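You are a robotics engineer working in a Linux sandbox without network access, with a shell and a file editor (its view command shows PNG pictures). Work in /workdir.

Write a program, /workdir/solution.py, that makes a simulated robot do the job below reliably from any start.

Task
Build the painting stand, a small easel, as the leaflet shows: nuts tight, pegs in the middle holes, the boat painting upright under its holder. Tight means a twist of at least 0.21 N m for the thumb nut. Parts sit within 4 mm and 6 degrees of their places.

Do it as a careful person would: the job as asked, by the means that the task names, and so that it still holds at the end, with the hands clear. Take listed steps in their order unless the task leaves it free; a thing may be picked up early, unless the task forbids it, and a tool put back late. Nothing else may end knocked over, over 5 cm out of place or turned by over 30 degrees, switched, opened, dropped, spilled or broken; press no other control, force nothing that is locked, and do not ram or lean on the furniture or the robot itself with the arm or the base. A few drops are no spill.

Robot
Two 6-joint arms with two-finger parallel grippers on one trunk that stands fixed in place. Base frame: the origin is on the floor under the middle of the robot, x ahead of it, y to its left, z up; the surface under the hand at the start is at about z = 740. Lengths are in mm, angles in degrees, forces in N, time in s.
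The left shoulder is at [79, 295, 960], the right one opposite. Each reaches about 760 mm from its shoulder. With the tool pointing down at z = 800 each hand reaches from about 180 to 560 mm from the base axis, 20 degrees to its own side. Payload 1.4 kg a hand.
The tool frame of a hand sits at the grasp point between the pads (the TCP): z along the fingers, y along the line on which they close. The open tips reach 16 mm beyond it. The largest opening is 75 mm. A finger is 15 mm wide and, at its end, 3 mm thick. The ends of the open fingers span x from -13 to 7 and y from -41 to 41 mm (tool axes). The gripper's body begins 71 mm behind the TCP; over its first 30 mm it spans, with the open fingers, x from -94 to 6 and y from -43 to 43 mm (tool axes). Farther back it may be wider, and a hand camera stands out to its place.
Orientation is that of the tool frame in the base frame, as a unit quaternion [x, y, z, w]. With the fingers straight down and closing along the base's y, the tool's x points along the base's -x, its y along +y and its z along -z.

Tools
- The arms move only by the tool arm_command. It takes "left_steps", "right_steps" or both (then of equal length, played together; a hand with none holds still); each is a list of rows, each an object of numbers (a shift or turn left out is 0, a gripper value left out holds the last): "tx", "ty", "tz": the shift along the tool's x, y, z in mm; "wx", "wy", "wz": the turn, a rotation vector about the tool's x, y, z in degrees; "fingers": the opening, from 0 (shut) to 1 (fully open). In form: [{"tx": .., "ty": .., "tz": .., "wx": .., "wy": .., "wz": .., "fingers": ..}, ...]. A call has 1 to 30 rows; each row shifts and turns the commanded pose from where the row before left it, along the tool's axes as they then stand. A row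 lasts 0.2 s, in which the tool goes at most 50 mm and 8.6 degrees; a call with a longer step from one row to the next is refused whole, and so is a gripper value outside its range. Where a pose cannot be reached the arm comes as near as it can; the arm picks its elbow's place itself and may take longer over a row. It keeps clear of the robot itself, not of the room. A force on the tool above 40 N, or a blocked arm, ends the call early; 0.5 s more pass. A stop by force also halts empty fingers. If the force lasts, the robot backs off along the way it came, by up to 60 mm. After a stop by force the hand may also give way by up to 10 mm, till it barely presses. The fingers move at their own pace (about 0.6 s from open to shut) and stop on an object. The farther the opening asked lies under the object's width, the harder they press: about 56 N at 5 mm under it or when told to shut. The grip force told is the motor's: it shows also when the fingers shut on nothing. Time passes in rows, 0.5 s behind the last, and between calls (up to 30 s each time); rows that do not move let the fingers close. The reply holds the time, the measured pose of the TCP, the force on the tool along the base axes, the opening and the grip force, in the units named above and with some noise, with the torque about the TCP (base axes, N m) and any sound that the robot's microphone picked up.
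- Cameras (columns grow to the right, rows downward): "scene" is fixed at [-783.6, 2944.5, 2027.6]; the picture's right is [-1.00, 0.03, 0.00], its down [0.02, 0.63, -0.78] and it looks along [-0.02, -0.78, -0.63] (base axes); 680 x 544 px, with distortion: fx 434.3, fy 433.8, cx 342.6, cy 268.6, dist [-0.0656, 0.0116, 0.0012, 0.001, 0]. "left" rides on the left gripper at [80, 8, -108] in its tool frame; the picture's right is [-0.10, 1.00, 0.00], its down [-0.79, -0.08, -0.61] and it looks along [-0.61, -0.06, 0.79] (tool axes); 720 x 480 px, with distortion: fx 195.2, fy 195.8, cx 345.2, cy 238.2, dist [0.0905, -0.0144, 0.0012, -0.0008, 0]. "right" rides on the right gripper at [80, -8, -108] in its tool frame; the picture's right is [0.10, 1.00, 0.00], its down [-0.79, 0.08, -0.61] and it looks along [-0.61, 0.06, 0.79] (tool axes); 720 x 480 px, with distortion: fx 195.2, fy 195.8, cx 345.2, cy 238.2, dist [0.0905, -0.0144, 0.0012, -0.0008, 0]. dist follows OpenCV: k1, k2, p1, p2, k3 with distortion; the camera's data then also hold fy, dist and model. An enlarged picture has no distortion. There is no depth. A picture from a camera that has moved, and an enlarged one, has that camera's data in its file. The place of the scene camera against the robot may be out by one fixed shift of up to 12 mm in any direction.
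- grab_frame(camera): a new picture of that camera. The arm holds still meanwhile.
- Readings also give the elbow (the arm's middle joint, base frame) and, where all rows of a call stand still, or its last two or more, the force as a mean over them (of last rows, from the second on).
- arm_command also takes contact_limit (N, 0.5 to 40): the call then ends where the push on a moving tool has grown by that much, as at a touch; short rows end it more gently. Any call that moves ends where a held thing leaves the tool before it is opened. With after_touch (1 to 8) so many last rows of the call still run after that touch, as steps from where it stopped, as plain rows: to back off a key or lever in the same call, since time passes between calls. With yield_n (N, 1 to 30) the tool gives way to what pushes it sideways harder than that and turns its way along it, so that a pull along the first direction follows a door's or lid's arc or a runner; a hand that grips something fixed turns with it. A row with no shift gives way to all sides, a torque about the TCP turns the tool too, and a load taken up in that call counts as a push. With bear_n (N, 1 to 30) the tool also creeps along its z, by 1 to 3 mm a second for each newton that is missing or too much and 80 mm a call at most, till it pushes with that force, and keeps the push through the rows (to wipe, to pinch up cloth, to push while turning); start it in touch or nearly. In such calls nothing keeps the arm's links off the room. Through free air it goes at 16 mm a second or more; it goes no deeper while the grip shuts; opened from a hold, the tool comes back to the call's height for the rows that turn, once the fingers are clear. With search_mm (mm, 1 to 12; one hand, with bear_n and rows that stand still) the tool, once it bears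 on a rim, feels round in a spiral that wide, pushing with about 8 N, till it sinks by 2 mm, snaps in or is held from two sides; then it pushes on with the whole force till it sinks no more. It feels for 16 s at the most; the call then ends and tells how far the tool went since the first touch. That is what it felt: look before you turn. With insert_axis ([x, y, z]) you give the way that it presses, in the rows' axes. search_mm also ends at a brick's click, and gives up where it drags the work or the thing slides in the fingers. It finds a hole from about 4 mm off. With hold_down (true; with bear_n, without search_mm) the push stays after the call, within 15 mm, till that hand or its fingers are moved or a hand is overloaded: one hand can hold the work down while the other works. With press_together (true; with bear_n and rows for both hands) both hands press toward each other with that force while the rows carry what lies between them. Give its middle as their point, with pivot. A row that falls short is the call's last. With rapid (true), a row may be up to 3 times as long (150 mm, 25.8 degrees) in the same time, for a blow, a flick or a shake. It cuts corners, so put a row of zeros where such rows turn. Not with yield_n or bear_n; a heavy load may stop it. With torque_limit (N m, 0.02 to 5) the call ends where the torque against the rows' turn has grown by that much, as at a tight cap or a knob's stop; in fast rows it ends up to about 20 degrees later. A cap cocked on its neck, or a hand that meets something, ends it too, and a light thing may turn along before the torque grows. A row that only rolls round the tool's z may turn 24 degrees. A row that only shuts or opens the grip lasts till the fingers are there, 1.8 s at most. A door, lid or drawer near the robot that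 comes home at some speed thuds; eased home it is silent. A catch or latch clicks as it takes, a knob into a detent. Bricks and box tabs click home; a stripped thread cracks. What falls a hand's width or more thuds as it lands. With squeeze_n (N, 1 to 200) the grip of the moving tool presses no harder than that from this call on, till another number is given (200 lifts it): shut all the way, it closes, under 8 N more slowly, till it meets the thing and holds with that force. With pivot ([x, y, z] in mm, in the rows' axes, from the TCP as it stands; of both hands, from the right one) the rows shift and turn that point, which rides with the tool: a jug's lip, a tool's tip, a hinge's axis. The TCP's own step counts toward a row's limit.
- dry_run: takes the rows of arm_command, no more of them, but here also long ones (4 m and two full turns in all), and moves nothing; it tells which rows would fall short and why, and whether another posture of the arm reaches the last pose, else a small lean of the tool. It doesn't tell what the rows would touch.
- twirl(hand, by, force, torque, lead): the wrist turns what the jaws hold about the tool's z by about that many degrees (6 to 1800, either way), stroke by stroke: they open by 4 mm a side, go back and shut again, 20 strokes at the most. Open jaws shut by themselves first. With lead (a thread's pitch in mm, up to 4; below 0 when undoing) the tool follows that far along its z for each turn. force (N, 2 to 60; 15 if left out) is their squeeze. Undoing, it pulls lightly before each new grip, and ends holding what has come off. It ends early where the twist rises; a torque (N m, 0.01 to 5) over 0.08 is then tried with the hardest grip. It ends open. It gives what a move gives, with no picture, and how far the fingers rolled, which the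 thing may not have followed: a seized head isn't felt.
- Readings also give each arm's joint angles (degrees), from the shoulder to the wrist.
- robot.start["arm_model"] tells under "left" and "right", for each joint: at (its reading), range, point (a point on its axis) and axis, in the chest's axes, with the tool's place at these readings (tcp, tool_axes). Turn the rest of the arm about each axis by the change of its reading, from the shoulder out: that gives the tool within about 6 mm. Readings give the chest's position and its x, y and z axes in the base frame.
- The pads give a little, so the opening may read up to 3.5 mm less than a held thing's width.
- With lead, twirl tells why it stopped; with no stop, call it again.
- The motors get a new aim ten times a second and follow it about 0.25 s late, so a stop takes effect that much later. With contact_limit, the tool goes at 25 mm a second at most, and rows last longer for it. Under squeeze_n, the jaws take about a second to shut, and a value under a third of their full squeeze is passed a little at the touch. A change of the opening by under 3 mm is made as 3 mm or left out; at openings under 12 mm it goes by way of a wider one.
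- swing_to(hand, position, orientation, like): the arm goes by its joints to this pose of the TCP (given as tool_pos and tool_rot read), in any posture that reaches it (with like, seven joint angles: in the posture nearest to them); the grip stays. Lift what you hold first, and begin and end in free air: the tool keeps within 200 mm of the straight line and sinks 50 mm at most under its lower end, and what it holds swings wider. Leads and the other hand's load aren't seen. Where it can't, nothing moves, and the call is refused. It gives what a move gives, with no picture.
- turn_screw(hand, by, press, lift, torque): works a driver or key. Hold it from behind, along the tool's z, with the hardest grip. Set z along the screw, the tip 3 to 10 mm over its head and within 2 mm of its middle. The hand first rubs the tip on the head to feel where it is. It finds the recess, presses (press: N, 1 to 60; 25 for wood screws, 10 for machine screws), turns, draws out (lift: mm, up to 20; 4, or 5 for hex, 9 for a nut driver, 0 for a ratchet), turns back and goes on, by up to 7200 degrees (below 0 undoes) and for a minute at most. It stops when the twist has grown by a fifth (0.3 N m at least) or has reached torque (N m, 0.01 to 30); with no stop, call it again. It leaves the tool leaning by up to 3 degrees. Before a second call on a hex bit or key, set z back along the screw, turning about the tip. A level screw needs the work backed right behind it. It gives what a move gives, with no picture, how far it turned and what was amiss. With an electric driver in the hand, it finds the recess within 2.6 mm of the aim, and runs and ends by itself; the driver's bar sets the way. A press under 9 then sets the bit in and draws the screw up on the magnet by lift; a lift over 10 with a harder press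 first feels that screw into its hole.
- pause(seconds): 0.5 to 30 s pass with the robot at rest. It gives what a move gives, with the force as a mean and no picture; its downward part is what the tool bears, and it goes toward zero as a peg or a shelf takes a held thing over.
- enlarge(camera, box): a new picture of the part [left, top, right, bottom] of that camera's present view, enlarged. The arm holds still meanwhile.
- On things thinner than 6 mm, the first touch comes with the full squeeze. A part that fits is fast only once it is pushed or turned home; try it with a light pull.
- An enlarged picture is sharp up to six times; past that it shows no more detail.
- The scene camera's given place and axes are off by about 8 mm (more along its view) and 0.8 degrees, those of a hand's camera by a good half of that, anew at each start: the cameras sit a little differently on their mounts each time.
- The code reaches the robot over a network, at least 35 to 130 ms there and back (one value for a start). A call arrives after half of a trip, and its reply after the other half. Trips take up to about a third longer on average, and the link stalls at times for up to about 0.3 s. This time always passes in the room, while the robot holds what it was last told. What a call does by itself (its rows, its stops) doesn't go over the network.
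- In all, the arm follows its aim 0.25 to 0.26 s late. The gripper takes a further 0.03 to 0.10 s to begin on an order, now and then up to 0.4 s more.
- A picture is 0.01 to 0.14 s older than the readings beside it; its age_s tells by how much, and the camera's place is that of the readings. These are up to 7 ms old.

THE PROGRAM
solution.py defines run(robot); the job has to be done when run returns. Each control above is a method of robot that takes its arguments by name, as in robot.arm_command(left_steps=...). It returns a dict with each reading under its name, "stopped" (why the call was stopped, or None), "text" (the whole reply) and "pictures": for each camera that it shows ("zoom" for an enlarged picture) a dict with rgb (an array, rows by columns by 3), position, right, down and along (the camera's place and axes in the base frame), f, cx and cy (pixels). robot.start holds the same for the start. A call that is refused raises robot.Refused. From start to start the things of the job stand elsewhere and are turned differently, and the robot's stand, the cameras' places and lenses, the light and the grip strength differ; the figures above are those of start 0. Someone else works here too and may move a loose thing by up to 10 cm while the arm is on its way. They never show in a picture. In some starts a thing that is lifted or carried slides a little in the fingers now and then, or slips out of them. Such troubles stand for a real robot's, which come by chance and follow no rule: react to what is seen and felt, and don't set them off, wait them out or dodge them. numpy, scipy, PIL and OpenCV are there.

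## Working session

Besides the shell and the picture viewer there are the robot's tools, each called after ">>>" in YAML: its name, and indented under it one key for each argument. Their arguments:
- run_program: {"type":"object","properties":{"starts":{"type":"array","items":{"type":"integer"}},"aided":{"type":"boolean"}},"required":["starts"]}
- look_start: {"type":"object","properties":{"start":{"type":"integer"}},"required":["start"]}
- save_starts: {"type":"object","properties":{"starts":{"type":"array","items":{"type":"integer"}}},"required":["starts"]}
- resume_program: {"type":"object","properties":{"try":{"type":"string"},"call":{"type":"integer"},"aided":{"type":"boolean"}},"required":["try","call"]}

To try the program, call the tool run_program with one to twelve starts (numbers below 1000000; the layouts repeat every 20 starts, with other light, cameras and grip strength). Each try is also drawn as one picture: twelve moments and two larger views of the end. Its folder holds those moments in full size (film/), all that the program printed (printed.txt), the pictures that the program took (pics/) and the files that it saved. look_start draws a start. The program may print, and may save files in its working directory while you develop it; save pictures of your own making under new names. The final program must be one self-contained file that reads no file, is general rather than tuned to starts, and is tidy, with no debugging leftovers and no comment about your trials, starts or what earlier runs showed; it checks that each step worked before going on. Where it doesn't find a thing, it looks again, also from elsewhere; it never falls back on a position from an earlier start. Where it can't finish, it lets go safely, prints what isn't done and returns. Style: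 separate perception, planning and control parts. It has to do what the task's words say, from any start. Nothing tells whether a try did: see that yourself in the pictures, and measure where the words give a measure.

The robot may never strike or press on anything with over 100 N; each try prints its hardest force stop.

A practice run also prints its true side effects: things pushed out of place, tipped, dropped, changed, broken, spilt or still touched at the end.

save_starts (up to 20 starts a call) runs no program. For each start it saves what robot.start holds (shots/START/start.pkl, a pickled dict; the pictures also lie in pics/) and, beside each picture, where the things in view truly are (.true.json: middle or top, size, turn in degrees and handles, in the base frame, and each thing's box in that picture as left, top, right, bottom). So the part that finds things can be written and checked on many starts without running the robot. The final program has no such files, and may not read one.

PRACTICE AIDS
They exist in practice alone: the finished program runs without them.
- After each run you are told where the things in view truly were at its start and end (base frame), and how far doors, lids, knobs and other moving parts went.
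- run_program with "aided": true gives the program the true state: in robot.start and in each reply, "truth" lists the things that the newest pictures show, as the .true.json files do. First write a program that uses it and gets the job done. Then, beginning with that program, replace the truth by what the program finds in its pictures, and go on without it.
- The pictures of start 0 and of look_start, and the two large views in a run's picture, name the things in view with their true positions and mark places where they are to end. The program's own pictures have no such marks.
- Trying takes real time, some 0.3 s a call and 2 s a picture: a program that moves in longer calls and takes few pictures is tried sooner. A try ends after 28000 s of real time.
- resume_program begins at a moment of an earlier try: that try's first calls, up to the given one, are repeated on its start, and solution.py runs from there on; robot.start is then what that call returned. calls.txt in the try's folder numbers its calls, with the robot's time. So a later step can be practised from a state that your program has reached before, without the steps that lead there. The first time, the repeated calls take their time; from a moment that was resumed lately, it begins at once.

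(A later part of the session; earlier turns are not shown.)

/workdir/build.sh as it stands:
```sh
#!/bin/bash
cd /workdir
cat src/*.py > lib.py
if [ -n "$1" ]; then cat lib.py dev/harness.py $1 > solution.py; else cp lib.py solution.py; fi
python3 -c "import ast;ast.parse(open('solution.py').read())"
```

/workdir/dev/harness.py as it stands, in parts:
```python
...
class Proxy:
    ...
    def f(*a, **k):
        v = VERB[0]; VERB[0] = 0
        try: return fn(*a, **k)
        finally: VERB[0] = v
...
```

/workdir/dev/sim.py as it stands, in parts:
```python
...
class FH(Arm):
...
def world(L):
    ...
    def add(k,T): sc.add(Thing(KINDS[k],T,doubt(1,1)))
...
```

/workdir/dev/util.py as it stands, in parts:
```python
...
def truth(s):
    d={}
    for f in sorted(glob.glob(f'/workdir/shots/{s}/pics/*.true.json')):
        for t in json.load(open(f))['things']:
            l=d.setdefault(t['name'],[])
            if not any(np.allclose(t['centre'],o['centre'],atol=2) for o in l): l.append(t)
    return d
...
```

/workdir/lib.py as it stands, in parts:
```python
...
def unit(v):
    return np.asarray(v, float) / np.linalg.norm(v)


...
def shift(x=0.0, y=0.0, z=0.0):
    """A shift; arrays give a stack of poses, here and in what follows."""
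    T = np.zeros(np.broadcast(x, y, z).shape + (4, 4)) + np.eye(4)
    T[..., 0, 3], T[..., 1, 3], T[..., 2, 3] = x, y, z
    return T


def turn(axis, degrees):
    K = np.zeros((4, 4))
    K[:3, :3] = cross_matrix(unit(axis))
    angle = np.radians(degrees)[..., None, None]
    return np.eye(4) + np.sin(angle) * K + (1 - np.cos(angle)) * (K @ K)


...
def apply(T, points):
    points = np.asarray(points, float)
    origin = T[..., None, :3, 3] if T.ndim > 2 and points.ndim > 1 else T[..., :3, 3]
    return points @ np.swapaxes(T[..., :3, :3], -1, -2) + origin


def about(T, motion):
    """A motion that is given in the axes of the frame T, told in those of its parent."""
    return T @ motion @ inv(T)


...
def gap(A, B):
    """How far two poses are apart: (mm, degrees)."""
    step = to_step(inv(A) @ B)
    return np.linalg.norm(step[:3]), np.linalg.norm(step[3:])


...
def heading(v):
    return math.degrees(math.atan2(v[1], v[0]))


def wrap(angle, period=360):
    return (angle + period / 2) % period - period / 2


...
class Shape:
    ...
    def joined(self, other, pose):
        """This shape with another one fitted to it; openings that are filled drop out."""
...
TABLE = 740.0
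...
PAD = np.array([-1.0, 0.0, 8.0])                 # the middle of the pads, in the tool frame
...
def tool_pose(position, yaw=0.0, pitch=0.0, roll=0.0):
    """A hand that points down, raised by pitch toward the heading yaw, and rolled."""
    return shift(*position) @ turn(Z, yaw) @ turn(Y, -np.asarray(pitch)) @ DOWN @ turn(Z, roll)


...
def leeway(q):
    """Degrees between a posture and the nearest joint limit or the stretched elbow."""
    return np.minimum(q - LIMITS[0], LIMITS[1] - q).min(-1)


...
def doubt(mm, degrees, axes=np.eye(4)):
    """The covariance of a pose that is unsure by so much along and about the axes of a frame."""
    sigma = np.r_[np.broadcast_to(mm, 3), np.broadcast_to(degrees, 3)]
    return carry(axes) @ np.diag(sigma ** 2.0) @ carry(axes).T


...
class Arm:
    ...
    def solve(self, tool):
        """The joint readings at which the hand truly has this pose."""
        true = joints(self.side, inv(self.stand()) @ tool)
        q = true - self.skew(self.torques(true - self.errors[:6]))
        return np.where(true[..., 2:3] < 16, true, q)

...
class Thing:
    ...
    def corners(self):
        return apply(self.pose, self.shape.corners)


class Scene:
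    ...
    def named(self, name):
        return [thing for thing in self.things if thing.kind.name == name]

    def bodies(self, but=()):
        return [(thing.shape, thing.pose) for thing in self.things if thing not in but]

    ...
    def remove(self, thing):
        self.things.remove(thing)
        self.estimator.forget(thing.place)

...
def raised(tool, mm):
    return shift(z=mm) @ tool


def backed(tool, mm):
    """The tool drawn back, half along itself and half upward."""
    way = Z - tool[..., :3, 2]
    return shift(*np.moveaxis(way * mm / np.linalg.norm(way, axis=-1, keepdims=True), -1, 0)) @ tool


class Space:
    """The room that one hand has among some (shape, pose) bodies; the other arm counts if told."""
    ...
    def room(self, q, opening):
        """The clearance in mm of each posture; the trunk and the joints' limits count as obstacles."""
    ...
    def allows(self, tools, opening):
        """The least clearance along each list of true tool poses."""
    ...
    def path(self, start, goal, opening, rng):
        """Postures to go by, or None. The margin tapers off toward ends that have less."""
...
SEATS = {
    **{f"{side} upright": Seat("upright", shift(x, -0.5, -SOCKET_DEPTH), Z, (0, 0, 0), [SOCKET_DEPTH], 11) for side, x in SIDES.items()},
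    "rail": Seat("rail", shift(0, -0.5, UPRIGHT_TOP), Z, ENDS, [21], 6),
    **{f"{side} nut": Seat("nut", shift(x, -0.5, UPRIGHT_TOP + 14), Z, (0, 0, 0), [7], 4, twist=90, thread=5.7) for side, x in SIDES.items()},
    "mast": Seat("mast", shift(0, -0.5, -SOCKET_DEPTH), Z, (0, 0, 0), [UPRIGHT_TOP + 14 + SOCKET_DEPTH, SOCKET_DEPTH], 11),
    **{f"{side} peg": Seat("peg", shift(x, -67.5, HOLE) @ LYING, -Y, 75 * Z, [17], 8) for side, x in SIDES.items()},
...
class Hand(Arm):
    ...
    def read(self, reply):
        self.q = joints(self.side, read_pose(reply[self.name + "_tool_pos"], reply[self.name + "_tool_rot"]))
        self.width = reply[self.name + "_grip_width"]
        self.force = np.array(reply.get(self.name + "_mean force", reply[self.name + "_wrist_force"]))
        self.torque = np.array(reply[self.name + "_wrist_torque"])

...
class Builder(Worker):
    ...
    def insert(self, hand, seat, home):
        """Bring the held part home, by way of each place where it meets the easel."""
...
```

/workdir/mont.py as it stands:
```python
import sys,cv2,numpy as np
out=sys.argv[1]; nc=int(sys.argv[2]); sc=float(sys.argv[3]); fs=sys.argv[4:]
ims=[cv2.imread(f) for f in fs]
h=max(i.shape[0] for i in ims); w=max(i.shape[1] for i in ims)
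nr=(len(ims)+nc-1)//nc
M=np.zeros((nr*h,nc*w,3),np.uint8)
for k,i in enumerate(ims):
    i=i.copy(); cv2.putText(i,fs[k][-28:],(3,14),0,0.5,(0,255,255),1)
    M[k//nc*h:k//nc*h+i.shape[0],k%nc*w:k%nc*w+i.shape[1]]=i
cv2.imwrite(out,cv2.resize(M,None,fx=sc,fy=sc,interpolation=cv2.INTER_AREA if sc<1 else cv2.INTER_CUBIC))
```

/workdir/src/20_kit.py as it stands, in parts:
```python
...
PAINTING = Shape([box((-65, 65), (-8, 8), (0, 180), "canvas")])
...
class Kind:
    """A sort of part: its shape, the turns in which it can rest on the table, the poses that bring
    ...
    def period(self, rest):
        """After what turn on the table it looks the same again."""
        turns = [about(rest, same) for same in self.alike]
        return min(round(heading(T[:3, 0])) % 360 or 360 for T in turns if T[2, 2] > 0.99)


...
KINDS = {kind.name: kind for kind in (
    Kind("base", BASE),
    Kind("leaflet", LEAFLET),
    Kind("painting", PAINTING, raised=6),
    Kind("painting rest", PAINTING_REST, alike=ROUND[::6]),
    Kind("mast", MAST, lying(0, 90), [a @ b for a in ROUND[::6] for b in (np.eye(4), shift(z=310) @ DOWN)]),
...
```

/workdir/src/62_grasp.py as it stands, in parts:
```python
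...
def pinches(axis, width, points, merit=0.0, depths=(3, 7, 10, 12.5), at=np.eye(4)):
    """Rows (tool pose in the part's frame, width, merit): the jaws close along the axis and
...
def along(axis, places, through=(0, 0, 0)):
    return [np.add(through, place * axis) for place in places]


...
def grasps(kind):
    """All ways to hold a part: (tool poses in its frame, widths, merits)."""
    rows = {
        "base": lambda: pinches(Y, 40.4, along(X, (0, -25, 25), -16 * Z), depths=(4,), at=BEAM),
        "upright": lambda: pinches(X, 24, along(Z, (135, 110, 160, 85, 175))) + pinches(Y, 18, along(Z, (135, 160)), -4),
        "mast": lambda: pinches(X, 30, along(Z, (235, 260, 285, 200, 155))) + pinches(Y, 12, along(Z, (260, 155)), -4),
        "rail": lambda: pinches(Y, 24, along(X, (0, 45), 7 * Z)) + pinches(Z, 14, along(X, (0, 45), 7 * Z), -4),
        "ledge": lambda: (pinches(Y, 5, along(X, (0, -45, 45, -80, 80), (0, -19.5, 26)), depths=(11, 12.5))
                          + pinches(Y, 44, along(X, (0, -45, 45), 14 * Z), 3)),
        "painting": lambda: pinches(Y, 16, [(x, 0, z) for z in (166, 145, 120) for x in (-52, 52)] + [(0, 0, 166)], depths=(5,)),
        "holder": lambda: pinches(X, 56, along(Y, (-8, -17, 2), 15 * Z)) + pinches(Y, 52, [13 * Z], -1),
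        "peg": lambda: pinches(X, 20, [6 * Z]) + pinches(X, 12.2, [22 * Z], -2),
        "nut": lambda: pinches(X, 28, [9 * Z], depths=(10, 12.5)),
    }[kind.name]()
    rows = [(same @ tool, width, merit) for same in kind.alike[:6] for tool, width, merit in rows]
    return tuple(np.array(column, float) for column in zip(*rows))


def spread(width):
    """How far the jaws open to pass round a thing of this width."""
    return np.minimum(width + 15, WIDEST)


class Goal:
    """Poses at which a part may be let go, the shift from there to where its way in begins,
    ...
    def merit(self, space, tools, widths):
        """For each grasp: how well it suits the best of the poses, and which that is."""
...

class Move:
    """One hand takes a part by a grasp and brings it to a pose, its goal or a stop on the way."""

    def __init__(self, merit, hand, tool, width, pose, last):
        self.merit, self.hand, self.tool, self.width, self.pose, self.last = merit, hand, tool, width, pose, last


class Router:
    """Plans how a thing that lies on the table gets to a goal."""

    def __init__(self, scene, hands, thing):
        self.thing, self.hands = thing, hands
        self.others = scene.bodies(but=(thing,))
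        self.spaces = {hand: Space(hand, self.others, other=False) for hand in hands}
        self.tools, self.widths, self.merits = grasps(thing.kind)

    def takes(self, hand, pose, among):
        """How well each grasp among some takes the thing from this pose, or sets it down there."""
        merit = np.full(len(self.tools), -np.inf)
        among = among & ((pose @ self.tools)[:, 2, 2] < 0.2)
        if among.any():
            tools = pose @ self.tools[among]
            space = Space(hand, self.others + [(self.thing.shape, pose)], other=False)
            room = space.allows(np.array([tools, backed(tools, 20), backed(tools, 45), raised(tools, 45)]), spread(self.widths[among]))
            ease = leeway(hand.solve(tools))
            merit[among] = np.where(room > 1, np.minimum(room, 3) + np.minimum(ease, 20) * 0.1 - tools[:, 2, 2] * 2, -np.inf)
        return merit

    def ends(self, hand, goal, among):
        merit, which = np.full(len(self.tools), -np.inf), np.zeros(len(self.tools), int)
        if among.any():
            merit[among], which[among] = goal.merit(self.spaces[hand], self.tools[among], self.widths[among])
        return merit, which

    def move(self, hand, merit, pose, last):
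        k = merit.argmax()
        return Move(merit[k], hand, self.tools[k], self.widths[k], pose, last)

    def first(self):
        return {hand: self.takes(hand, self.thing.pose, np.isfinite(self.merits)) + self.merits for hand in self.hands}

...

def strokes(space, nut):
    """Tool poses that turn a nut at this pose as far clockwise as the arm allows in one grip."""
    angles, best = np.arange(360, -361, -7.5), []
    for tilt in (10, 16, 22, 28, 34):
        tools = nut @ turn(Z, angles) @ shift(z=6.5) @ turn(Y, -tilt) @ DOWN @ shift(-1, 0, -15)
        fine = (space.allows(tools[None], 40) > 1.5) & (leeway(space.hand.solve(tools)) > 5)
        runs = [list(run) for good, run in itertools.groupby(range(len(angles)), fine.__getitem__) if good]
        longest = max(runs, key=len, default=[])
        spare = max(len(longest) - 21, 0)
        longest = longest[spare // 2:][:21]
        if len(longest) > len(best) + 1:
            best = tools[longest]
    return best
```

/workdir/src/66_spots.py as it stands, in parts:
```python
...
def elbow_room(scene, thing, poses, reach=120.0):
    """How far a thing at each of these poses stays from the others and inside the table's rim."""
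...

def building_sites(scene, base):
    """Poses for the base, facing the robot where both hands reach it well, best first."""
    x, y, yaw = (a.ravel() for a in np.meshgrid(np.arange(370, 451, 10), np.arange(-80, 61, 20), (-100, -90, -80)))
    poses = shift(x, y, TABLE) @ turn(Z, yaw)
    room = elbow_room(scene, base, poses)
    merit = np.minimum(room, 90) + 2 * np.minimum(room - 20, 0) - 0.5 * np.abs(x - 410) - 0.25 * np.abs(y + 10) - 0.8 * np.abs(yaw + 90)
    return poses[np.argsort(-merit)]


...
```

```bash
cd /workdir && ls runs/029_start4/film | tr '\n' ' '; f=$(ls runs/029_start4/film/* | head -1); python3 mont.py v/a.png 3 0.7 runs/029_start4/s{1,2}.jpg $f
```

```text
00_749s.png 01_791s.png 02_833s.png 03_880s.png 04_930s.png 05_980s.png 06_1032s.png 07_1087s.png 08_1150s.png 09_1213s.png 10_1277s.png 11_1281s.png 
```

View /workdir/v/a.png

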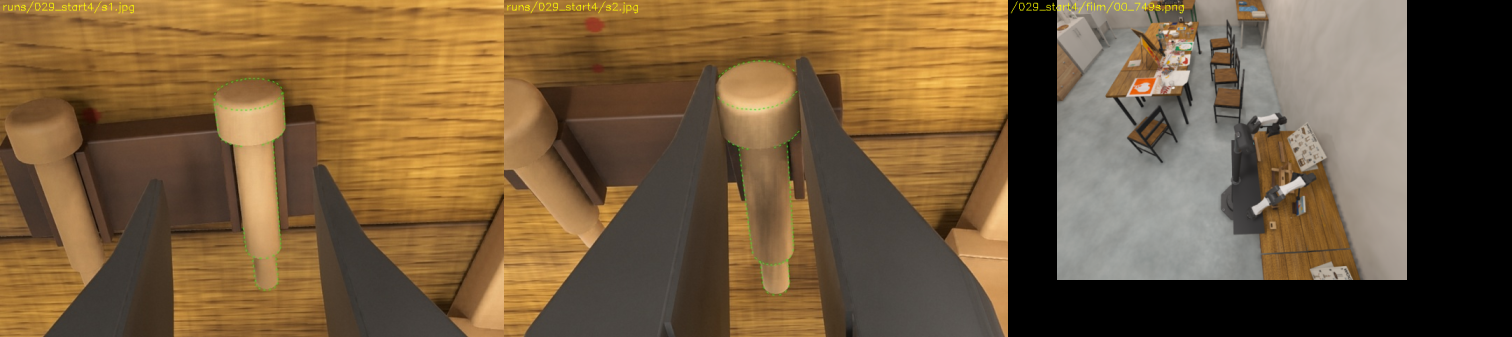

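```bash
cd /workdir && cat dev/t5.py | head -30; python3 - <<'E'
import sys; sys.path.insert(0,'dev')
from util import *
for L in range(20):
    t=truth(L); f=lambda n:' '.join(f"({x['centre'][0]:.0f},{x['centre'][1]:.0f},{x['yaw']:.0f})" for x in t.get(n,[]))
    print(L,'P',f('boat painting'),'H',f('canvas holder'),'R',f('peg rest'),'N',f('thumb nut'),'L',f('leaflet'))
E
```

```text
def run(robot):
    H={n:Hand(robot,n) for n in SIDE}; H['left'].other=H['right']; H['right'].other=H['left']
    log=[]
    def go(h,T): 
        s=h.travel([joints(h.side,T)])
        if s: print(s)
    for h in H.values():
        log.append((h.name,'fingers',h.q,robot.enlarge(camera=h.name,box=[200.,170.,490.,330.])['pictures']['zoom'],h.width))
    order=sorted(H.values(),key=lambda h:-abs(h.tool()[1,3]))
    for h in order: go(h,tool_pose((270,h.side*400,1000),h.side*15,0))
    for h in H.values():
        s=h.side
        for P,yaw,pitch in (((280,370,1010),8,8),((420,380,1050),0,27),((400,130,1050),-12,25),((290,110,1015),-22,14)):
            go(h,tool_pose((P[0],s*P[1],P[2]),s*yaw,pitch))
            log.append((h.name,'survey',h.q,robot.enlarge(camera=h.name,box=[130.,0.,570.,290.])['pictures']['zoom'],h.width))
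        go(h,tool_pose((270,h.side*400,1000),h.side*15,0))
    pickle.dump((log,{n:h.seat for n,h in H.items()}),open('log.pkl','wb'))
0 P (652,-179,-101) H (311,-219,-168) R (437,-227,-88) N (276,-151,-84) (670,-296,-91) L 
1 P (461,-310,-74) H (370,-428,-78) R (256,-215,-95) N (268,69,-123) (282,-301,-21) L (675,372,-74)
2 P (656,-262,-90) H (332,-215,-122) R (524,-213,-87) N (675,-31,89) (394,-343,-104) L (755,245,-84)
3 P (564,-225,-88) H (328,-379,-25) R (426,-176,-121) N (277,-128,91) (486,-305,173) L 
4 P (498,-240,-101) H (256,-371,89) R (295,-192,-87) N (218,152,-11) (401,-287,-65) L (690,331,-81)
5 P (639,-92,-88) H (463,-238,114) R (400,-109,-109) N (256,-282,136) L 
6 P (599,-236,-78) H (589,-393,-167) R (355,-237,-79) N (299,-86,173) (291,-326,35) L 
7 P (548,-203,-118) H (409,-427,-64) R (323,-296,-74) N (232,-259,-56) (256,-399,-107) L 
8 P (557,-189,-86) H (336,-524,-157) R (440,-264,-66) N (253,-278,-149) (470,-350,178) L (690,252,-84)
9 P (680,-321,-80) H (554,-536,116) R (406,-319,-87) N (344,-73,97) (505,-426,2) L 
10 P (627,-272,-100) H (363,-515,-113) R (394,-296,-88) N (504,-276,-79) (433,-430,-51) L 
11 P (540,-248,-107) H (400,-424,55) R (323,-253,-80) N (241,-191,60) (449,-306,75) L (736,221,-84)
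12 P (510,-314,-100) H (394,-431,-124) R (321,-291,-89) N (238,32,-66) (274,-196,39) L 
13 P (641,-428,-63) H (387,-519,-14) R (496,-379,-91) N (337,-325,145) (648,-534,-9) L 
14 P (494,-432,-98) H (201,-434,-166) R (309,-369,-124) N (195,-281,-96) (191,-559,70) L 
15 P (469,-229,-84) H (389,-344,-17) R (339,-230,-53) N (175,-61,-11) (304,-324,98) L 
16 P (485,-233,-106) H (205,-350,-82) R (325,-200,-76) N (214,37,-164) (288,-391,102) L (702,404,-75)
17 P (489,-398,-85) H (281,-539,-119) R (350,-350,-83) N (241,-315,-100) (215,-385,55) L (648,168,-87)
18 P (679,-321,-117) H (364,-385,-164) R (477,-325,-72) N (335,-291,-69) (293,-402,167) L 
19 P (514,-240,-128) H (321,-346,35) R (397,-166,-98) N (197,-152,-93) (427,-404,-77) L (644,290,-82)
```

```bash
cd /workdir && python3 - <<'E'
s=open('src/62_grasp.py').read()
s=s.replace('''"peg": lambda: pinches(X, 20, [6 * Z]) + pinches(X, 12.2, [22 * Z], -2),''','''"peg": lambda: pinches(X, 20, along(Z, (2.5, 5)), depths=(7, 10, 12)) + pinches(X, 12.2, [22 * Z], -2),''')
s=s.replace('''            ease = leeway(hand.solve(tools))
            merit[among] = np.where(room > 1, np.minimum(room, 3)''','''            alive = room > 1
            room[alive] = np.minimum(room[alive], self.spaces[hand].allows(tools[None, alive], self.widths[among][alive] - 3) - 1)
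            ease = leeway(hand.solve(tools))
            merit[among] = np.where(room > 1, np.minimum(room, 3)''')
open('src/62_grasp.py','w').write(s)
E
./build.sh; cat > dev/p1.py <<'E'
from sim import *
site=shift(410,-10,TABLE)@turn(Z,-90)
for L in map(int,sys.argv[1:]):
    sc,H=world(L); e=sc.named('base')[0]; e.place.pose=site
    for name,seat in SEATS.items():
        if name=='painting': break
        e.shape=e.shape.joined(seat.kind.shape,seat.pose)
        for t in sc.named(seat.kind.name): sc.things.remove(t)
    t=sc.named('painting')[0]; rest=sc.named('painting rest')[0]; P0=t.pose; R0=rest.pose; o=''
    goal=seat.goal(site); r=Router(sc,H,t); last={h:r.ends(h,goal,np.isfinite(r.merits))[0] for h in H}
    for a in (-40,-32,-24,-16,-8,0,8,16,24,32,40):
        t.place.pose=P0@turn(Z,a); rest.place.pose=R0@turn(Z,a)
        r=Router(sc,H,t); f=r.first()
        o+=f" {a}:"+''.join(h.name[0].upper() if np.isfinite(f[h]+last[h]).any() else h.name[0] if np.isfinite(f[h]).any() else '' for h in H).ljust(2,'.')
    print(L,P0[:2,3].round(),round(heading(P0[:3,0])),o,flush=True)
for h in H:
    k=np.isfinite(last[h]); T=r.tools[k]
    print(h.name,sorted({(round(apply(x,PAD)[0]),round(apply(x,PAD)[2]/10)*10,round(np.degrees(np.arctan2(x[0,2],-x[2,2])))) for x in T}))
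E
cd dev; (OMP_NUM_THREADS=1 python3 p1.py 0 1 2 3 4 5 6 7 8 9 | head -10 > /tmp/a.txt &  OMP_NUM_THREADS=1 python3 p1.py 10 11 12 13 14 15 16 17 18 19 > /tmp/b.txt; wait); cat /tmp/a.txt /tmp/b.txt
```

```text
0 [ 652. -179.] -101  -40:R. -32:R. -24:R. -16:R. -8:R. 0:.. 8:.. 16:.. 24:.. 32:.. 40:..
1 [ 461. -310.] -74  -40:R. -32:R. -24:R. -16:r. -8:r. 0:r. 8:r. 16:lr 24:lr 32:Lr 40:Lr
2 [ 656. -262.] -90  -40:R. -32:R. -24:R. -16:.. -8:.. 0:.. 8:.. 16:.. 24:.. 32:r. 40:r.
3 [ 564. -225.] -88  -40:R. -32:R. -24:R. -16:R. -8:r. 0:.. 8:.. 16:.. 24:r. 32:r. 40:r.
4 [ 498. -240.] -101  -40:R. -32:R. -24:R. -16:R. -8:R. 0:R. 8:R. 16:r. 24:r. 32:r. 40:r.
5 [639. -92.] -88  -40:R. -32:R. -24:R. -16:R. -8:.. 0:L. 8:L. 16:L. 24:L. 32:L. 40:L.
6 [ 599. -236.] -78  -40:R. -32:R. -24:r. -16:.. -8:.. 0:.. 8:.. 16:r. 24:r. 32:r. 40:r.
7 [ 548. -203.] -118  -40:R. -32:R. -24:R. -16:R. -8:R. 0:R. 8:R. 16:R. 24:LR 32:.. 40:..
8 [ 557. -189.] -86  -40:R. -32:R. -24:R. -16:R. -8:Lr 0:.. 8:.. 16:.. 24:r. 32:r. 40:r.
9 [ 680. -321.] -80  -40:R. -32:.. -24:.. -16:.. -8:.. 0:.. 8:.. 16:r. 24:r. 32:r. 40:r.
10 [ 627. -272.] -100  -40:R. -32:R. -24:R. -16:R. -8:.. 0:.. 8:.. 16:.. 24:.. 32:.. 40:r.
11 [ 540. -248.] -107  -40:R. -32:R. -24:R. -16:R. -8:R. 0:R. 8:R. 16:r. 24:r. 32:r. 40:r.
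12 [ 510. -314.] -100  -40:R. -32:R. -24:R. -16:R. -8:R. 0:R. 8:r. 16:r. 24:r. 32:r. 40:r.
13 [ 641. -428.] -63  -40:.. -32:.. -24:.. -16:.. -8:r. 0:r. 8:r. 16:r. 24:r. 32:r. 40:r.
14 [ 494. -432.] -98  -40:R. -32:R. -24:R. -16:r. -8:r. 0:r. 8:r. 16:r. 24:r. 32:r. 40:r.
15 [ 469. -229.] -84  -40:R. -32:R. -24:R. -16:R. -8:R. 0:R. 8:r. 16:r. 24:r. 32:r. 40:r.
16 [ 485. -233.] -106  -40:R. -32:R. -24:R. -16:R. -8:R. 0:R. 8:R. 16:R. 24:r. 32:r. 40:r.
17 [ 489. -398.] -85  -40:R. -32:R. -24:R. -16:r. -8:r. 0:r. 8:r. 16:r. 24:Lr 32:Lr 40:Lr
18 [ 679. -321.] -117  -40:R. -32:R. -24:R. -16:R. -8:R. 0:.. 8:.. 16:.. 24:.. 32:.. 40:..
19 [ 514. -240.] -128  -40:R. -32:R. -24:R. -16:R. -8:R. 0:R. 8:R. 16:R. 24:R. 32:R. 40:r.
left [(-50, 140, 30), (-50, 140, 40), (-50, 140, 50), (-50, 160, 40), (-50, 160, 50), (-49, 140, 60), (-49, 140, 70), (-49, 140, 80), (-49, 140, 90), (-49, 160, 60), (-49, 160, 70), (-49, 170, 80), (-49, 170, 90)]
right [(49, 140, -90), (49, 140, -80), (49, 140, -70), (49, 140, -60), (49, 160, -70), (49, 160, -60), (49, 170, -90), (49, 170, -80), (50, 140, -50), (50, 140, -40), (50, 140, -30), (50, 160, -50), (50, 160, -40)]Exception ignored on flushing sys.stdout:
BrokenPipeError: [Errno 32] Broken pipe
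```

```bash
cd /workdir && python3 - <<'E'
s=open('src/62_grasp.py').read()
a=s.index('class Move:'); b=s.index('def strokes')
s=s[:a]+'''class Move:
    """One hand takes a thing and brings it to a pose, its goal or a stop on the way. In the thing's
    frame, pick is the tool as it comes to it, opened this far, and tool as it holds it."""

    def __init__(self, merit=-np.inf, thing=None, hand=None, pick=None, tool=None, width=0, opening=0, pose=None, last=False):
        self.merit, self.thing, self.hand, self.pose, self.last = merit, thing, hand, pose, last
        self.pick, self.tool, self.width, self.opening = pick, tool, width, opening


def best_of(moves):
    return max(moves, key=lambda move: move.merit, default=Move())


class Router:
    """Plans how a thing that lies on the table gets to a goal. The painting may be taken
    askew while it stands in its slot: the closing jaws then turn it, rest and all."""

    def __init__(self, scene, hands, thing):
        self.thing, self.hands = thing, hands
        self.others = scene.bodies(but=(thing,))
        self.spaces = {hand: Space(hand, self.others, other=False) for hand in hands}
        self.tools, self.widths, self.merits = grasps(thing.kind)
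        self.every = np.ones(len(self.tools), bool)
        slotted = thing.kind.name == "painting" and thing.pose[2, 3] > TABLE + 3
        self.first = {}
        for hand in hands:
            skews = np.array([0, -8, 8, -16, 16, -23, 23] if slotted else [0])
            merit = np.array([self.takes(hand, thing.pose, self.every, skew) - abs(skew) ** 1.5 / 12 for skew in skews])
            self.first[hand] = merit.max(0) + self.merits, skews[merit.argmax(0)]

    def askew(self, among, skew):
        """These grasps turned about the upright through their pads, and how far the jaws must open."""
        tools = self.tools[among]
        return about(shift(*apply(tools, PAD).T), turn(Z, skew)) @ tools, spread(self.widths[among] + 2 * abs(skew))

    def takes(self, hand, pose, among, skew=0):
        """How well each grasp among some takes the thing from this pose, or sets it down there."""
        merit = np.full(len(self.tools), -np.inf)
        among = among & ((pose @ self.tools)[:, 2, 2] < 0.2)
        if among.any():
            tools, openings = self.askew(among, skew)
            tools = pose @ tools
            space = Space(hand, self.others + [(self.thing.shape, pose)], other=False)
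            room = space.allows(np.array([tools, backed(tools, 20), backed(tools, 45), raised(tools, 45)]), openings)
            alive = room > 1
            room[alive] = np.minimum(room[alive], self.spaces[hand].allows(tools[None, alive], self.widths[among][alive] - 3) - 1)
            ease = leeway(hand.solve(tools))
            merit[among] = np.where(room > 1, np.minimum(room, 3) + np.minimum(ease, 20) * 0.1 - tools[:, 2, 2] * 2, -np.inf)
        return merit

    def ends(self, hand, goal, among):
        merit, which = np.full(len(self.tools), -np.inf), np.zeros(len(self.tools), int)
        if among.any():
            merit[among], which[among] = goal.merit(self.spaces[hand], self.tools[among], self.widths[among])
        return merit, which

    def usable(self, hand):
        return np.isfinite(self.first[hand][0])

    def move(self, hand, merit, poses, last):
        """The best move, given each grasp's merit and pose at the far end."""
        first, skews = self.first[hand]
        k = (merit + first).argmax()
        (pick,), (opening,) = self.askew([k], skews[k])
        return Move(merit[k] + first[k], self.thing, hand, pick, self.tools[k], self.widths[k], opening,
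                    np.broadcast_to(poses, self.tools.shape)[k], last)

    def direct(self, goal):
        ends = {hand: self.ends(hand, goal, self.usable(hand)) for hand in self.hands}
        return best_of(self.move(hand, merit, goal.poses[which], True) for hand, (merit, which) in ends.items())

    def stop(self, pose):
        return best_of(self.move(hand, self.takes(hand, pose, self.usable(hand)), pose, False) for hand in self.hands)

    def by_way_of(self, goal, stops):
        """The best move to one of the (pose, merit) stops from which the goal can be reached."""
        best = Move()
        if any(self.usable(hand).any() for hand in self.hands):
            last = {hand: self.ends(hand, goal, self.every)[0] + self.merits for hand in self.hands}
            for pose, worth in stops:
                onward = max((self.takes(hand, pose, np.isfinite(last[hand])) + last[hand]).max() for hand in self.hands)
                if onward + worth > best.merit:
                    move = self.stop(pose)
                    move.merit = min(move.merit, onward) + worth + 0.1 * min(max(move.merit, onward), 20) - 2
                    best = best_of((best, move))
        return best


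def next_move(scene, hands, things, goal):
    """The best move toward a goal with any of these things; its merit is -inf if there is none."""
    routers = [Router(scene, hands, thing) for thing in things]
    move = best_of(router.direct(goal) for router in routers)
    if move.merit > 0:
        return move
    hop = best_of(router.by_way_of(goal, stops_for(scene, router.thing)) for router in routers)
    return hop if hop.merit > move.merit + 5 else move


def drags(scene, hands, thing):
    """The best way to draw a low thing toward where it is easier to take, with shut fingers
    pressed on its top: (hand, tool at the touch, shift), or None."""
    middle, others = thing.middle, scene.bodies(but=(thing,))
    top = np.r_[middle[:2], thing.corners[:, 2].max()]
    best, most = None, -np.inf
    for hand in hands:
        outward = unit((middle - hand.root[:3, 3]) * (1, 1, 0))
        yaw, pitch, roll = (a.ravel() for a in np.meshgrid(heading(outward) + np.array([-30, -15, 0, 15, 30]),
                                                           np.arange(-10, 71, 5), (-90, -45, 0, 45, 90)))
        turned = tool_pose((0, 0, 0), yaw, pitch, roll)
        tips = apply(turned, [(6.5, 0, 16), (-5, 0, 16)])
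        tools = shift(*(top - 4 * outward - tips[np.arange(len(tips)), tips[..., 2].argmin(1)]).T) @ turned
        space = Space(hand, others, other=False)
        for angle in range(0, 360, 30):
            way = 50 * turn(Z, angle)[:3, 0]
            clear = elbow_room(scene, thing, shift(*np.outer(way, (0.5, 1))) @ thing.pose)
            far = np.linalg.norm(np.abs((middle + way)[:2]) - (390, 270))
            worth = np.minimum(clear[1], 60) / 2 - far
            if clear.min() > 3 and worth + 20 > most:
                room = space.allows(np.array([raised(tools, 30), tools, shift(*way) @ tools]), 0)
                merit = np.where(room > 1, np.minimum(room, 20) + worth, -np.inf)
                if merit.max() > most:
                    best, most = (hand, tools[merit.argmax()], way), merit.max()
    return best


'''+s[b:]
s=s.replace('''[(x, 0, z) for z in (166, 145, 120) for x in (-52, 52)] + [(0, 0, 166)], depths=(5,)),''','''[(x, 0, z) for z in (166, 145, 120, 90) for x in (-50, 50)] + [(0, 0, 166)], depths=(5,)),''')
open('src/62_grasp.py','w').write(s)

s=open('src/66_spots.py').read()
a=s.index('def building_sites')
s=s[:a]+'''def site_merit(scene, base, poses):
    """How well the base would stand at each pose: facing the robot, where both hands reach it."""
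    room = elbow_room(scene, base, poses)
    yaw = np.degrees(np.arctan2(poses[:, 1, 0], poses[:, 0, 0]))
    return (np.minimum(room, 90) + 2 * np.minimum(room - 20, 0) - 0.5 * np.abs(poses[:, 0, 3] - 410)
            - 0.25 * np.abs(poses[:, 1, 3] + 10) - 0.8 * np.abs(wrap(yaw + 90))) / 5


def building_sites(scene, base):
    x, y, yaw = (a.ravel() for a in np.meshgrid(np.arange(380, 441, 10), np.arange(-60, 61, 15), (-98, -90, -82)))
    poses = shift(x, y, TABLE) @ turn(Z, yaw)
    merit = site_merit(scene, base, poses)
    best = np.argsort(-merit)[:12]
    return Goal(poses[best], merits=merit[best] - merit.max() + 5)


def stops_for(scene, thing, count=8):
    """(pose, merit) for laying a thing down on its way: a few well spread spots, in all turns."""
    x, y = (a.ravel() for a in np.meshgrid(np.arange(250, 541, 36), np.arange(-420, 421, 40)))
    rest, stops = thing.kind.rests[bool(thing.kind.raised)], []
    for yaw in range(0, thing.kind.period(rest), 30):
        poses = shift(x, y, TABLE) @ turn(Z, yaw) @ rest
        room = elbow_room(scene, thing, poses, 70)
        merit = np.where(room > 22, room / 25 - np.abs(x - 400) / 150 - np.abs(np.abs(y) - 230) / 300, -np.inf)
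        for _ in range(count):
            k = merit.argmax()
            if np.isfinite(merit[k]):
                stops.append((poses[k], merit[k]))
                merit[np.hypot(x - x[k], y - y[k]) < 110] = -np.inf
    return sorted(stops, key=lambda stop: -stop[1])
'''
open('src/66_spots.py','w').write(s)
s=open('src/20_kit.py').read()
s=s.replace('Kind("painting", PAINTING, raised=6)','Kind("painting", PAINTING, [np.eye(4)] * 2, raised=6)')
open('src/20_kit.py','w').write(s)
E
./build.sh; cat > dev/p2.py <<'E'
from sim import *
for L in map(int,sys.argv[1:]):
    sc,H=world(L); e=sc.named('base')[0]; t0=time.time()
    if L==5: sc.add(Thing(KINDS['nut'],shift(668,8,TABLE),doubt(1,1)))
    sc.table_rim=np.array([[-1,0,130.],[1,0,-880],[0,1,-700],[0,-1,-700]])
    def do(things,goal):
        o=''
        for k in range(5):
            m=next_move(sc,H,things,goal)
            if not np.isfinite(m.merit):
                t=things[0]; d=drags(sc,H,t)
                if d is None: return o+'FAIL',t,None
                t.place.pose=shift(*d[2])@t.pose; o+=f'DRAG{d[2][:2].round()}'; continue
            sk=gap(m.pick,m.tool)[1]
            o+=f"{m.hand.name[0]}{m.merit:.0f}"+(f'@{sk:.0f}' if sk>1 else '')
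            m.thing.place.pose=m.pose
            if m.last: return o,m.thing,m
            o+='>'
        return o+'FAIL',things[0],None
    g=building_sites(sc,e); o,_,m=do([e],g)
    o+=f" {e.pose[:2,3].round()}{heading(e.pose[:3,0]):.0f} room{elbow_room(sc,e,e.pose[None])[0]:.0f}"
    for name,seat in SEATS.items():
        r,t,m=do(sc.named(seat.kind.name),seat.goal(e.pose))
        o+=f" {seat.kind.name[:3]}:"+r
        sc.things.remove(t); e.shape=e.shape.joined(t.shape,seat.pose)
    print(L,round(time.time()-t0),o,flush=True)
E
cd dev; (OMP_NUM_THREADS=1 timeout 560 python3 p2.py 0 1 2 3 4 5 6 7 8 9 > /tmp/a.txt 2>&1 &  OMP_NUM_THREADS=1 timeout 560 python3 p2.py 10 11 12 13 14 15 16 17 18 19 > /tmp/b.txt 2>&1; wait); cat /tmp/a.txt /tmp/b.txt
```

```text
0 8 r18 [410.  15.]-98 room50 upr:l11 upr:l11 rai:l5 nut:l6 nut:DRAG[-50.   0.]r6 mas:l9 peg:r12 peg:r12 led:l5 pai:r10@8 hol:DRAG[ 43. -25.]DRAG[ 25. -43.]DRAG[-25.  43.]DRAG[ 25. -43.]DRAG[-25.  43.]FAIL
1 52 r18 [440. -15.]-98 room63 upr:l11 upr:l11 rai:DRAG[-25. -43.]DRAG[-43.  25.]DRAG[ 43. -25.]DRAG[-43.  25.]DRAG[ 43. -25.]FAIL nut:DRAG[ 0. 50.]DRAG[25. 43.]DRAG[25. 43.]DRAG[43. 25.]DRAG[25. 43.]FAIL nut:r6 mas:l9 peg:r12>l11 peg:r11>r11 led:l5 pai:r14>r13 hol:DRAG[ 0. 50.]DRAG[ 0. 50.]DRAG[ 0. 50.]DRAG[ 0. 50.]DRAG[ -0. -50.]FAIL
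2 13 r18 [410.  30.]-90 room68 upr:l11 upr:l11 rai:l9>l7 nut:r6>l6 nut:DRAG[-43. -25.]DRAG[-25. -43.]DRAG[-43. -25.]DRAG[-50.   0.]DRAG[-43. -25.]FAIL mas:l9 peg:r12 peg:r12 led:l5 pai:FAIL hol:DRAG[ 43. -25.]DRAG[ 25. -43.]DRAG[-25.  43.]DRAG[ 25. -43.]DRAG[-25.  43.]FAIL
3 12 l18 [410.  45.]-90 room43 upr:l11 upr:l11 rai:l9>l8 nut:l6 nut:DRAG[-50.   0.]DRAG[-43.  25.]DRAG[-50.   0.]DRAG[50.  0.]DRAG[-50.   0.]FAIL mas:l9 peg:l12 peg:r11 led:l5 pai:r7@16 hol:DRAG[25. 43.]DRAG[25. 43.]DRAG[43. 25.]DRAG[-43. -25.]DRAG[43. 25.]FAIL
4 7 l17 [410.  30.]-98 room63 upr:l11 upr:l11 rai:l5 nut:l5 nut:r6 mas:l9 peg:l10 peg:r11 led:l5 pai:r13 hol:DRAG[43. 25.]DRAG[43. 25.]DRAG[43. 25.]DRAG[ 0. 50.]DRAG[ -0. -50.]FAIL
5 14 l16 [410. -15.]-90 room-3 upr:l11 upr:l11 rai:l7 nut:DRAG[50.  0.]DRAG[50.  0.]DRAG[43. 25.]DRAG[-25. -43.]DRAG[ 0. 50.]FAIL nut:DRAG[-25.  43.]DRAG[-43.  25.]DRAG[-25.  43.]DRAG[-25.  43.]DRAG[-43.  25.]FAIL mas:l9 peg:FAIL peg:FAIL led:l5 pai:l10 hol:DRAG[-43. -25.]DRAG[-50.   0.]DRAG[ 43. -25.]DRAG[-43.  25.]DRAG[ 43. -25.]FAIL
6 25 l18 [440. -15.]-82 room33 upr:l11 upr:l11 rai:DRAG[-43. -25.]DRAG[-43. -25.]DRAG[-50.   0.]DRAG[50.  0.]DRAG[-50.   0.]FAIL nut:DRAG[ -0. -50.]DRAG[ 43. -25.]DRAG[50.  0.]DRAG[ 25. -43.]DRAG[ -0. -50.]FAIL nut:DRAG[43. 25.]DRAG[ 43. -25.]DRAG[25. 43.]DRAG[ 25. -43.]DRAG[-25.  43.]FAIL mas:l9 peg:l10 peg:r12 led:l6>r5 pai:r8@16>l13 hol:DRAG[-43.  25.]DRAG[-43.  25.]DRAG[-43.  25.]DRAG[-25.  43.]DRAG[-25.  43.]FAIL
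7 19 r16 [380. -15.]-82 room41 upr:l11 upr:l11 rai:DRAG[-25.  43.]DRAG[ 0. 50.]DRAG[ 0. 50.]DRAG[ -0. -50.]DRAG[ 0. 50.]FAIL nut:l6 nut:r6 mas:l9 peg:r12>r11 peg:r9 led:l5 pai:r12 hol:r7
8 12 l18 [410.   0.]-90 room26 upr:l11 upr:l11 rai:l8>l7 nut:l5 nut:DRAG[-50.   0.]DRAG[-25.  43.]DRAG[-25.  43.]DRAG[-25. -43.]DRAG[43. 25.]FAIL mas:l9 peg:r12 peg:r12 led:l5 pai:l9@8 hol:DRAG[ 0. 50.]DRAG[ 0. 50.]DRAG[25. 43.]DRAG[ 0. 50.]DRAG[25. 43.]FAIL
9 16 r18 [400. -60.]-90 room2 upr:l11 upr:l11 rai:l7>r8 nut:DRAG[ -0. -50.]DRAG[ 0. 50.]DRAG[ -0. -50.]DRAG[ 0. 50.]DRAG[ -0. -50.]FAIL nut:r6 mas:l9 peg:r12 peg:r12 led:DRAG[-50.   0.]DRAG[-50.   0.]l5>r4 pai:r4@23>l13 hol:r9>r8
10 22 r18 [440. -60.]-98 room56 upr:l11 upr:l11 rai:l7>r7 nut:DRAG[-50.   0.]DRAG[ 0. 50.]DRAG[-50.   0.]DRAG[-50.   0.]DRAG[50.  0.]FAIL nut:DRAG[ 0. 50.]DRAG[25. 43.]DRAG[ 0. 50.]DRAG[ 0. 50.]DRAG[-43.  25.]FAIL mas:l9 peg:r12 peg:r12 led:l6>r5 pai:r7@16 hol:DRAG[ 0. 50.]DRAG[ 0. 50.]DRAG[-25.  43.]DRAG[ 0. 50.]DRAG[-25.  43.]FAIL
11 36 r18 [410. -15.]-90 room55 upr:l11 upr:l11 rai:l7 nut:DRAG[50.  0.]DRAG[43. 25.]DRAG[ 43. -25.]DRAG[ 25. -43.]DRAG[ -0. -50.]FAIL nut:DRAG[-43.  25.]DRAG[25. 43.]DRAG[-43. -25.]DRAG[ 43. -25.]DRAG[-43.  25.]FAIL mas:l9 peg:r12>r11 peg:r11 led:l7>l5 pai:r13 hol:DRAG[ 0. 50.]DRAG[ 0. 50.]DRAG[ 0. 50.]DRAG[25. 43.]DRAG[-25. -43.]FAIL
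12 30 r18 [410. -30.]-90 room43 upr:l11 upr:l11 rai:l5 nut:DRAG[ 0. 50.]DRAG[25. 43.]DRAG[43. 25.]DRAG[43. 25.]DRAG[25. 43.]FAIL nut:r5 mas:l9 peg:r12>l12 peg:r9 led:l5 pai:r10@8 hol:DRAG[ 0. 50.]DRAG[ 0. 50.]DRAG[ 0. 50.]DRAG[25. 43.]DRAG[-25. -43.]FAIL
13 20 r16 [410. -60.]-90 room2 upr:l11 upr:l10 rai:l6>r8 nut:DRAG[25. 43.]DRAG[43. 25.]DRAG[-43. -25.]DRAG[43. 25.]DRAG[-43. -25.]FAIL nut:DRAG[-43.  25.]r6 mas:l9 peg:r12 peg:r12 led:DRAG[-43.  25.]DRAG[-43.  25.]DRAG[-43.  25.]DRAG[-43.  25.]DRAG[-50.   0.]FAIL pai:r15>l13 hol:r10>r8
14 16 l18 [410. -30.]-90 room-4 upr:l11 upr:l12>l11 rai:l4 nut:DRAG[50.  0.]DRAG[43. 25.]DRAG[50.  0.]DRAG[50.  0.]DRAG[ 25. -43.]FAIL nut:r5 mas:l9 peg:r9 peg:r11 led:l7>l5 pai:r2@23 hol:DRAG[25. 43.]DRAG[ 0. 50.]DRAG[25. 43.]DRAG[43. 25.]DRAG[43. 25.]FAIL
15 7 l14 [410.   0.]-98 room30 upr:l11 upr:l11 rai:l5 nut:l8>l6 nut:r6 mas:l9 peg:r12 peg:r12 led:l5 pai:r11@8 hol:DRAG[-43.  25.]DRAG[50.  0.]DRAG[-50.   0.]DRAG[50.  0.]DRAG[-50.   0.]FAIL
16 28 r15 [410. -15.]-90 room-6 upr:l11 upr:l11 rai:FAIL nut:DRAG[25. 43.]DRAG[ 0. 50.]DRAG[25. 43.]DRAG[43. 25.]DRAG[43. 25.]FAIL nut:DRAG[25. 43.]DRAG[43. 25.]DRAG[25. 43.]DRAG[25. 43.]DRAG[-25. -43.]FAIL mas:l9 peg:l13>l12 peg:r11 led:l5 pai:r13 hol:DRAG[43. 25.]DRAG[50.  0.]DRAG[50.  0.]DRAG[25. 43.]DRAG[25. 43.]FAIL
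17 21 r18 [410. -60.]-82 room8 upr:l11 upr:l8 rai:l5>r6 nut:r6>l6 nut:r5 mas:DRAG[43. 25.]l9 peg:r13>l12 peg:r11 led:l5 pai:r14>l13 hol:r9>r8
18 16 r18 [440. -60.]-98 room39 upr:l11 upr:l11 rai:l6>r7 nut:DRAG[43. 25.]DRAG[43. 25.]DRAG[-43. -25.]DRAG[43. 25.]DRAG[-43. -25.]FAIL nut:DRAG[ 0. 50.]DRAG[25. 43.]DRAG[43. 25.]DRAG[43. 25.]DRAG[-43. -25.]FAIL mas:l9 peg:r12 peg:r12 led:l3 pai:r10@8 hol:DRAG[ 0. 50.]DRAG[ 0. 50.]DRAG[25. 43.]DRAG[-25. -43.]DRAG[25. 43.]FAIL
19 14 r18 [410.  45.]-90 room34 upr:l11 upr:l11 rai:l8 nut:l8>l6 nut:DRAG[ 0. 50.]DRAG[-25.  43.]DRAG[-25.  43.]DRAG[ 25. -43.]DRAG[-25.  43.]FAIL mas:l9 peg:l12 peg:r12 led:l8>l6 pai:r13 hol:DRAG[43. 25.]DRAG[25. 43.]DRAG[-25. -43.]DRAG[25. 43.]DRAG[-25. -43.]FAIL
```

```bash
cd /workdir && cat > dev/p3.py <<'E'
from sim import *
H=[FH('left'),FH('right')]; H[0].other,H[1].other=H[1],H[0]
def site_row(x,y,yaw):
    site=shift(x,y,TABLE)@turn(Z,yaw); sc=Scene(H); e=Thing(KINDS['base'],site,doubt(1,1)); sc.add(e); o=f'{x} {y} {yaw}:'
    for name,seat in SEATS.items():
        if seat.kind.name not in ('upright','mast'):
            t=Thing(seat.kind,shift(400,-420,TABLE)@seat.kind.rests[0],doubt(1,1)); r=Router(sc,H,t)
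            up=(seat.kind.rests[0]@r.tools)[:,2,2]<(-0.72 if seat.kind.name!='painting' else 0.2)
            o+=' '+seat.kind.name[:3]+':'
            for h in H:
                m=r.ends(h,seat.goal(site),up)[0]; k=m.argmax()
                if np.isfinite(m[k]): o+=f"{h.name[0]}{m[k]:.1f}/{np.degrees(np.arccos(-(seat.kind.rests[0]@r.tools[np.isfinite(m)])[:,2,2].min())):.0f}"
        e.shape=e.shape.joined(seat.kind.shape,seat.pose)
    print(o,flush=True)
if __name__=='__main__':
  for x in (350,380,410,440):
    for y,yaw in ((0,-90),(-45,-90),(45,-90),(0,-105)): site_row(x,y,yaw)
E
cd dev; OMP_NUM_THREADS=1 python3 p3.py
```

```text
350 0 -90: rai:l6.5/20r6.5/20 nut:l3.8/20 nut:r3.8/20 peg:l6.5/0r6.5/30 peg:l6.5/30r6.5/0 led:l3.1/0r3.1/0 pai:l6.5/30r6.5/30 hol:
350 -45 -90: rai:l6.5/30r6.5/10 nut:l3.4/30r3.2/40 nut:r3.8/20 peg:l6.5/0r6.5/30 peg:l6.5/30r6.5/0 led:l3.1/0r4.3/0 pai:l6.5/40r6.5/30 hol:r4.4/40
350 45 -90: rai:l6.5/10r6.5/30 nut:l3.8/20 nut:l3.4/30r3.7/20 peg:l6.5/0r6.5/30 peg:l6.5/30r6.5/0 led:l4.3/0r3.1/0 pai:l6.5/30r6.5/40 hol:l4.4/40
350 0 -105: rai:l6.0/30r6.5/20 nut:l3.4/30 nut:l2.7/40r3.8/20 peg:l6.5/0r6.5/30 peg:l6.5/30r6.5/0 led:l4.8/0r3.1/0 pai:r6.5/30 hol:l3.3/40r6.5/40
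380 0 -90: rai:l6.5/20r6.5/20 nut:l3.8/30 nut:r3.8/30 peg:l6.5/0r6.5/30 peg:l6.5/30r6.5/0 led:l3.2/0r3.2/0 pai:l6.5/30r6.5/30 hol:
380 -45 -90: rai:l6.5/30r6.5/20 nut:l3.4/40r3.1/40 nut:r3.8/30 peg:l6.5/0r6.5/30 peg:l6.5/30r6.5/0 led:l2.9/0r4.4/0 pai:l6.5/40r6.5/30 hol:r4.5/40
380 45 -90: rai:l6.5/20r6.5/30 nut:l3.8/20 nut:l3.4/40r3.6/30 peg:l6.5/0r6.5/30 peg:l6.5/30r6.5/0 led:l4.4/0r2.9/0 pai:l6.5/30r6.5/40 hol:l4.5/40
380 0 -105: rai:l5.2/30r6.5/20 nut:l3.4/30 nut:r3.6/20 peg:l6.5/0r6.5/30 peg:l6.5/30r6.5/0 led:l4.8/0r3.1/0 pai:r6.5/30 hol:l3.2/40r6.5/40
410 0 -90: rai:l6.5/20r6.5/20 nut:l3.7/30 nut:r3.4/40 peg:l6.5/0r6.5/30 peg:l6.5/30r6.5/0 led:l3.4/0r3.4/0 pai:l6.5/30r6.5/30 hol:
410 -45 -90: rai:l6.5/40r6.4/20 nut:l3.4/40r2.6/40 nut:r3.4/30 peg:l6.5/0r6.5/30 peg:l6.5/30r6.5/0 led:l2.9/10r4.5/0 pai:l6.5/40r6.5/40 hol:
410 45 -90: rai:l6.4/20r6.5/40 nut:l3.6/30 nut:r3.4/40 peg:l6.5/0r6.5/30 peg:l6.5/30r6.5/0 led:l4.5/0r2.9/10 pai:l6.5/40r6.5/40 hol:
410 0 -105: rai:r6.5/20 nut:l3.3/40 nut:r3.5/30 peg:l6.5/0r6.5/30 peg:l6.5/30r6.5/0 led:l4.8/0r3.1/0 pai:r6.5/40 hol:
440 0 -90: rai:l5.9/30r5.9/30 nut:l3.4/40 nut:r2.5/40 peg:l6.5/0r6.5/30 peg:l6.5/30r6.5/0 led:l3.6/0r3.6/0 pai:l6.5/40r6.5/40 hol:
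440 -45 -90: rai:l5.9/30r5.8/30 nut: nut:r3.2/40 peg:l6.5/0r6.5/30 peg:l6.5/30r6.5/0 led:l2.9/20r4.5/0 pai:l6.5/50r6.3/40 hol:
440 45 -90: rai:l5.8/30r5.9/30 nut:l3.4/30 nut:r3.4/40 peg:l6.5/0r6.5/30 peg:l6.5/30r6.5/0 led:l4.5/0r2.9/20 pai:l6.3/40r6.5/50 hol:
440 0 -105: rai:r6.5/30 nut:l2.8/40 nut:r3.4/30 peg:l6.5/0r6.5/30 peg:l6.5/30r6.5/0 led:l4.7/0r2.9/10 pai:r6.5/40 hol:
```

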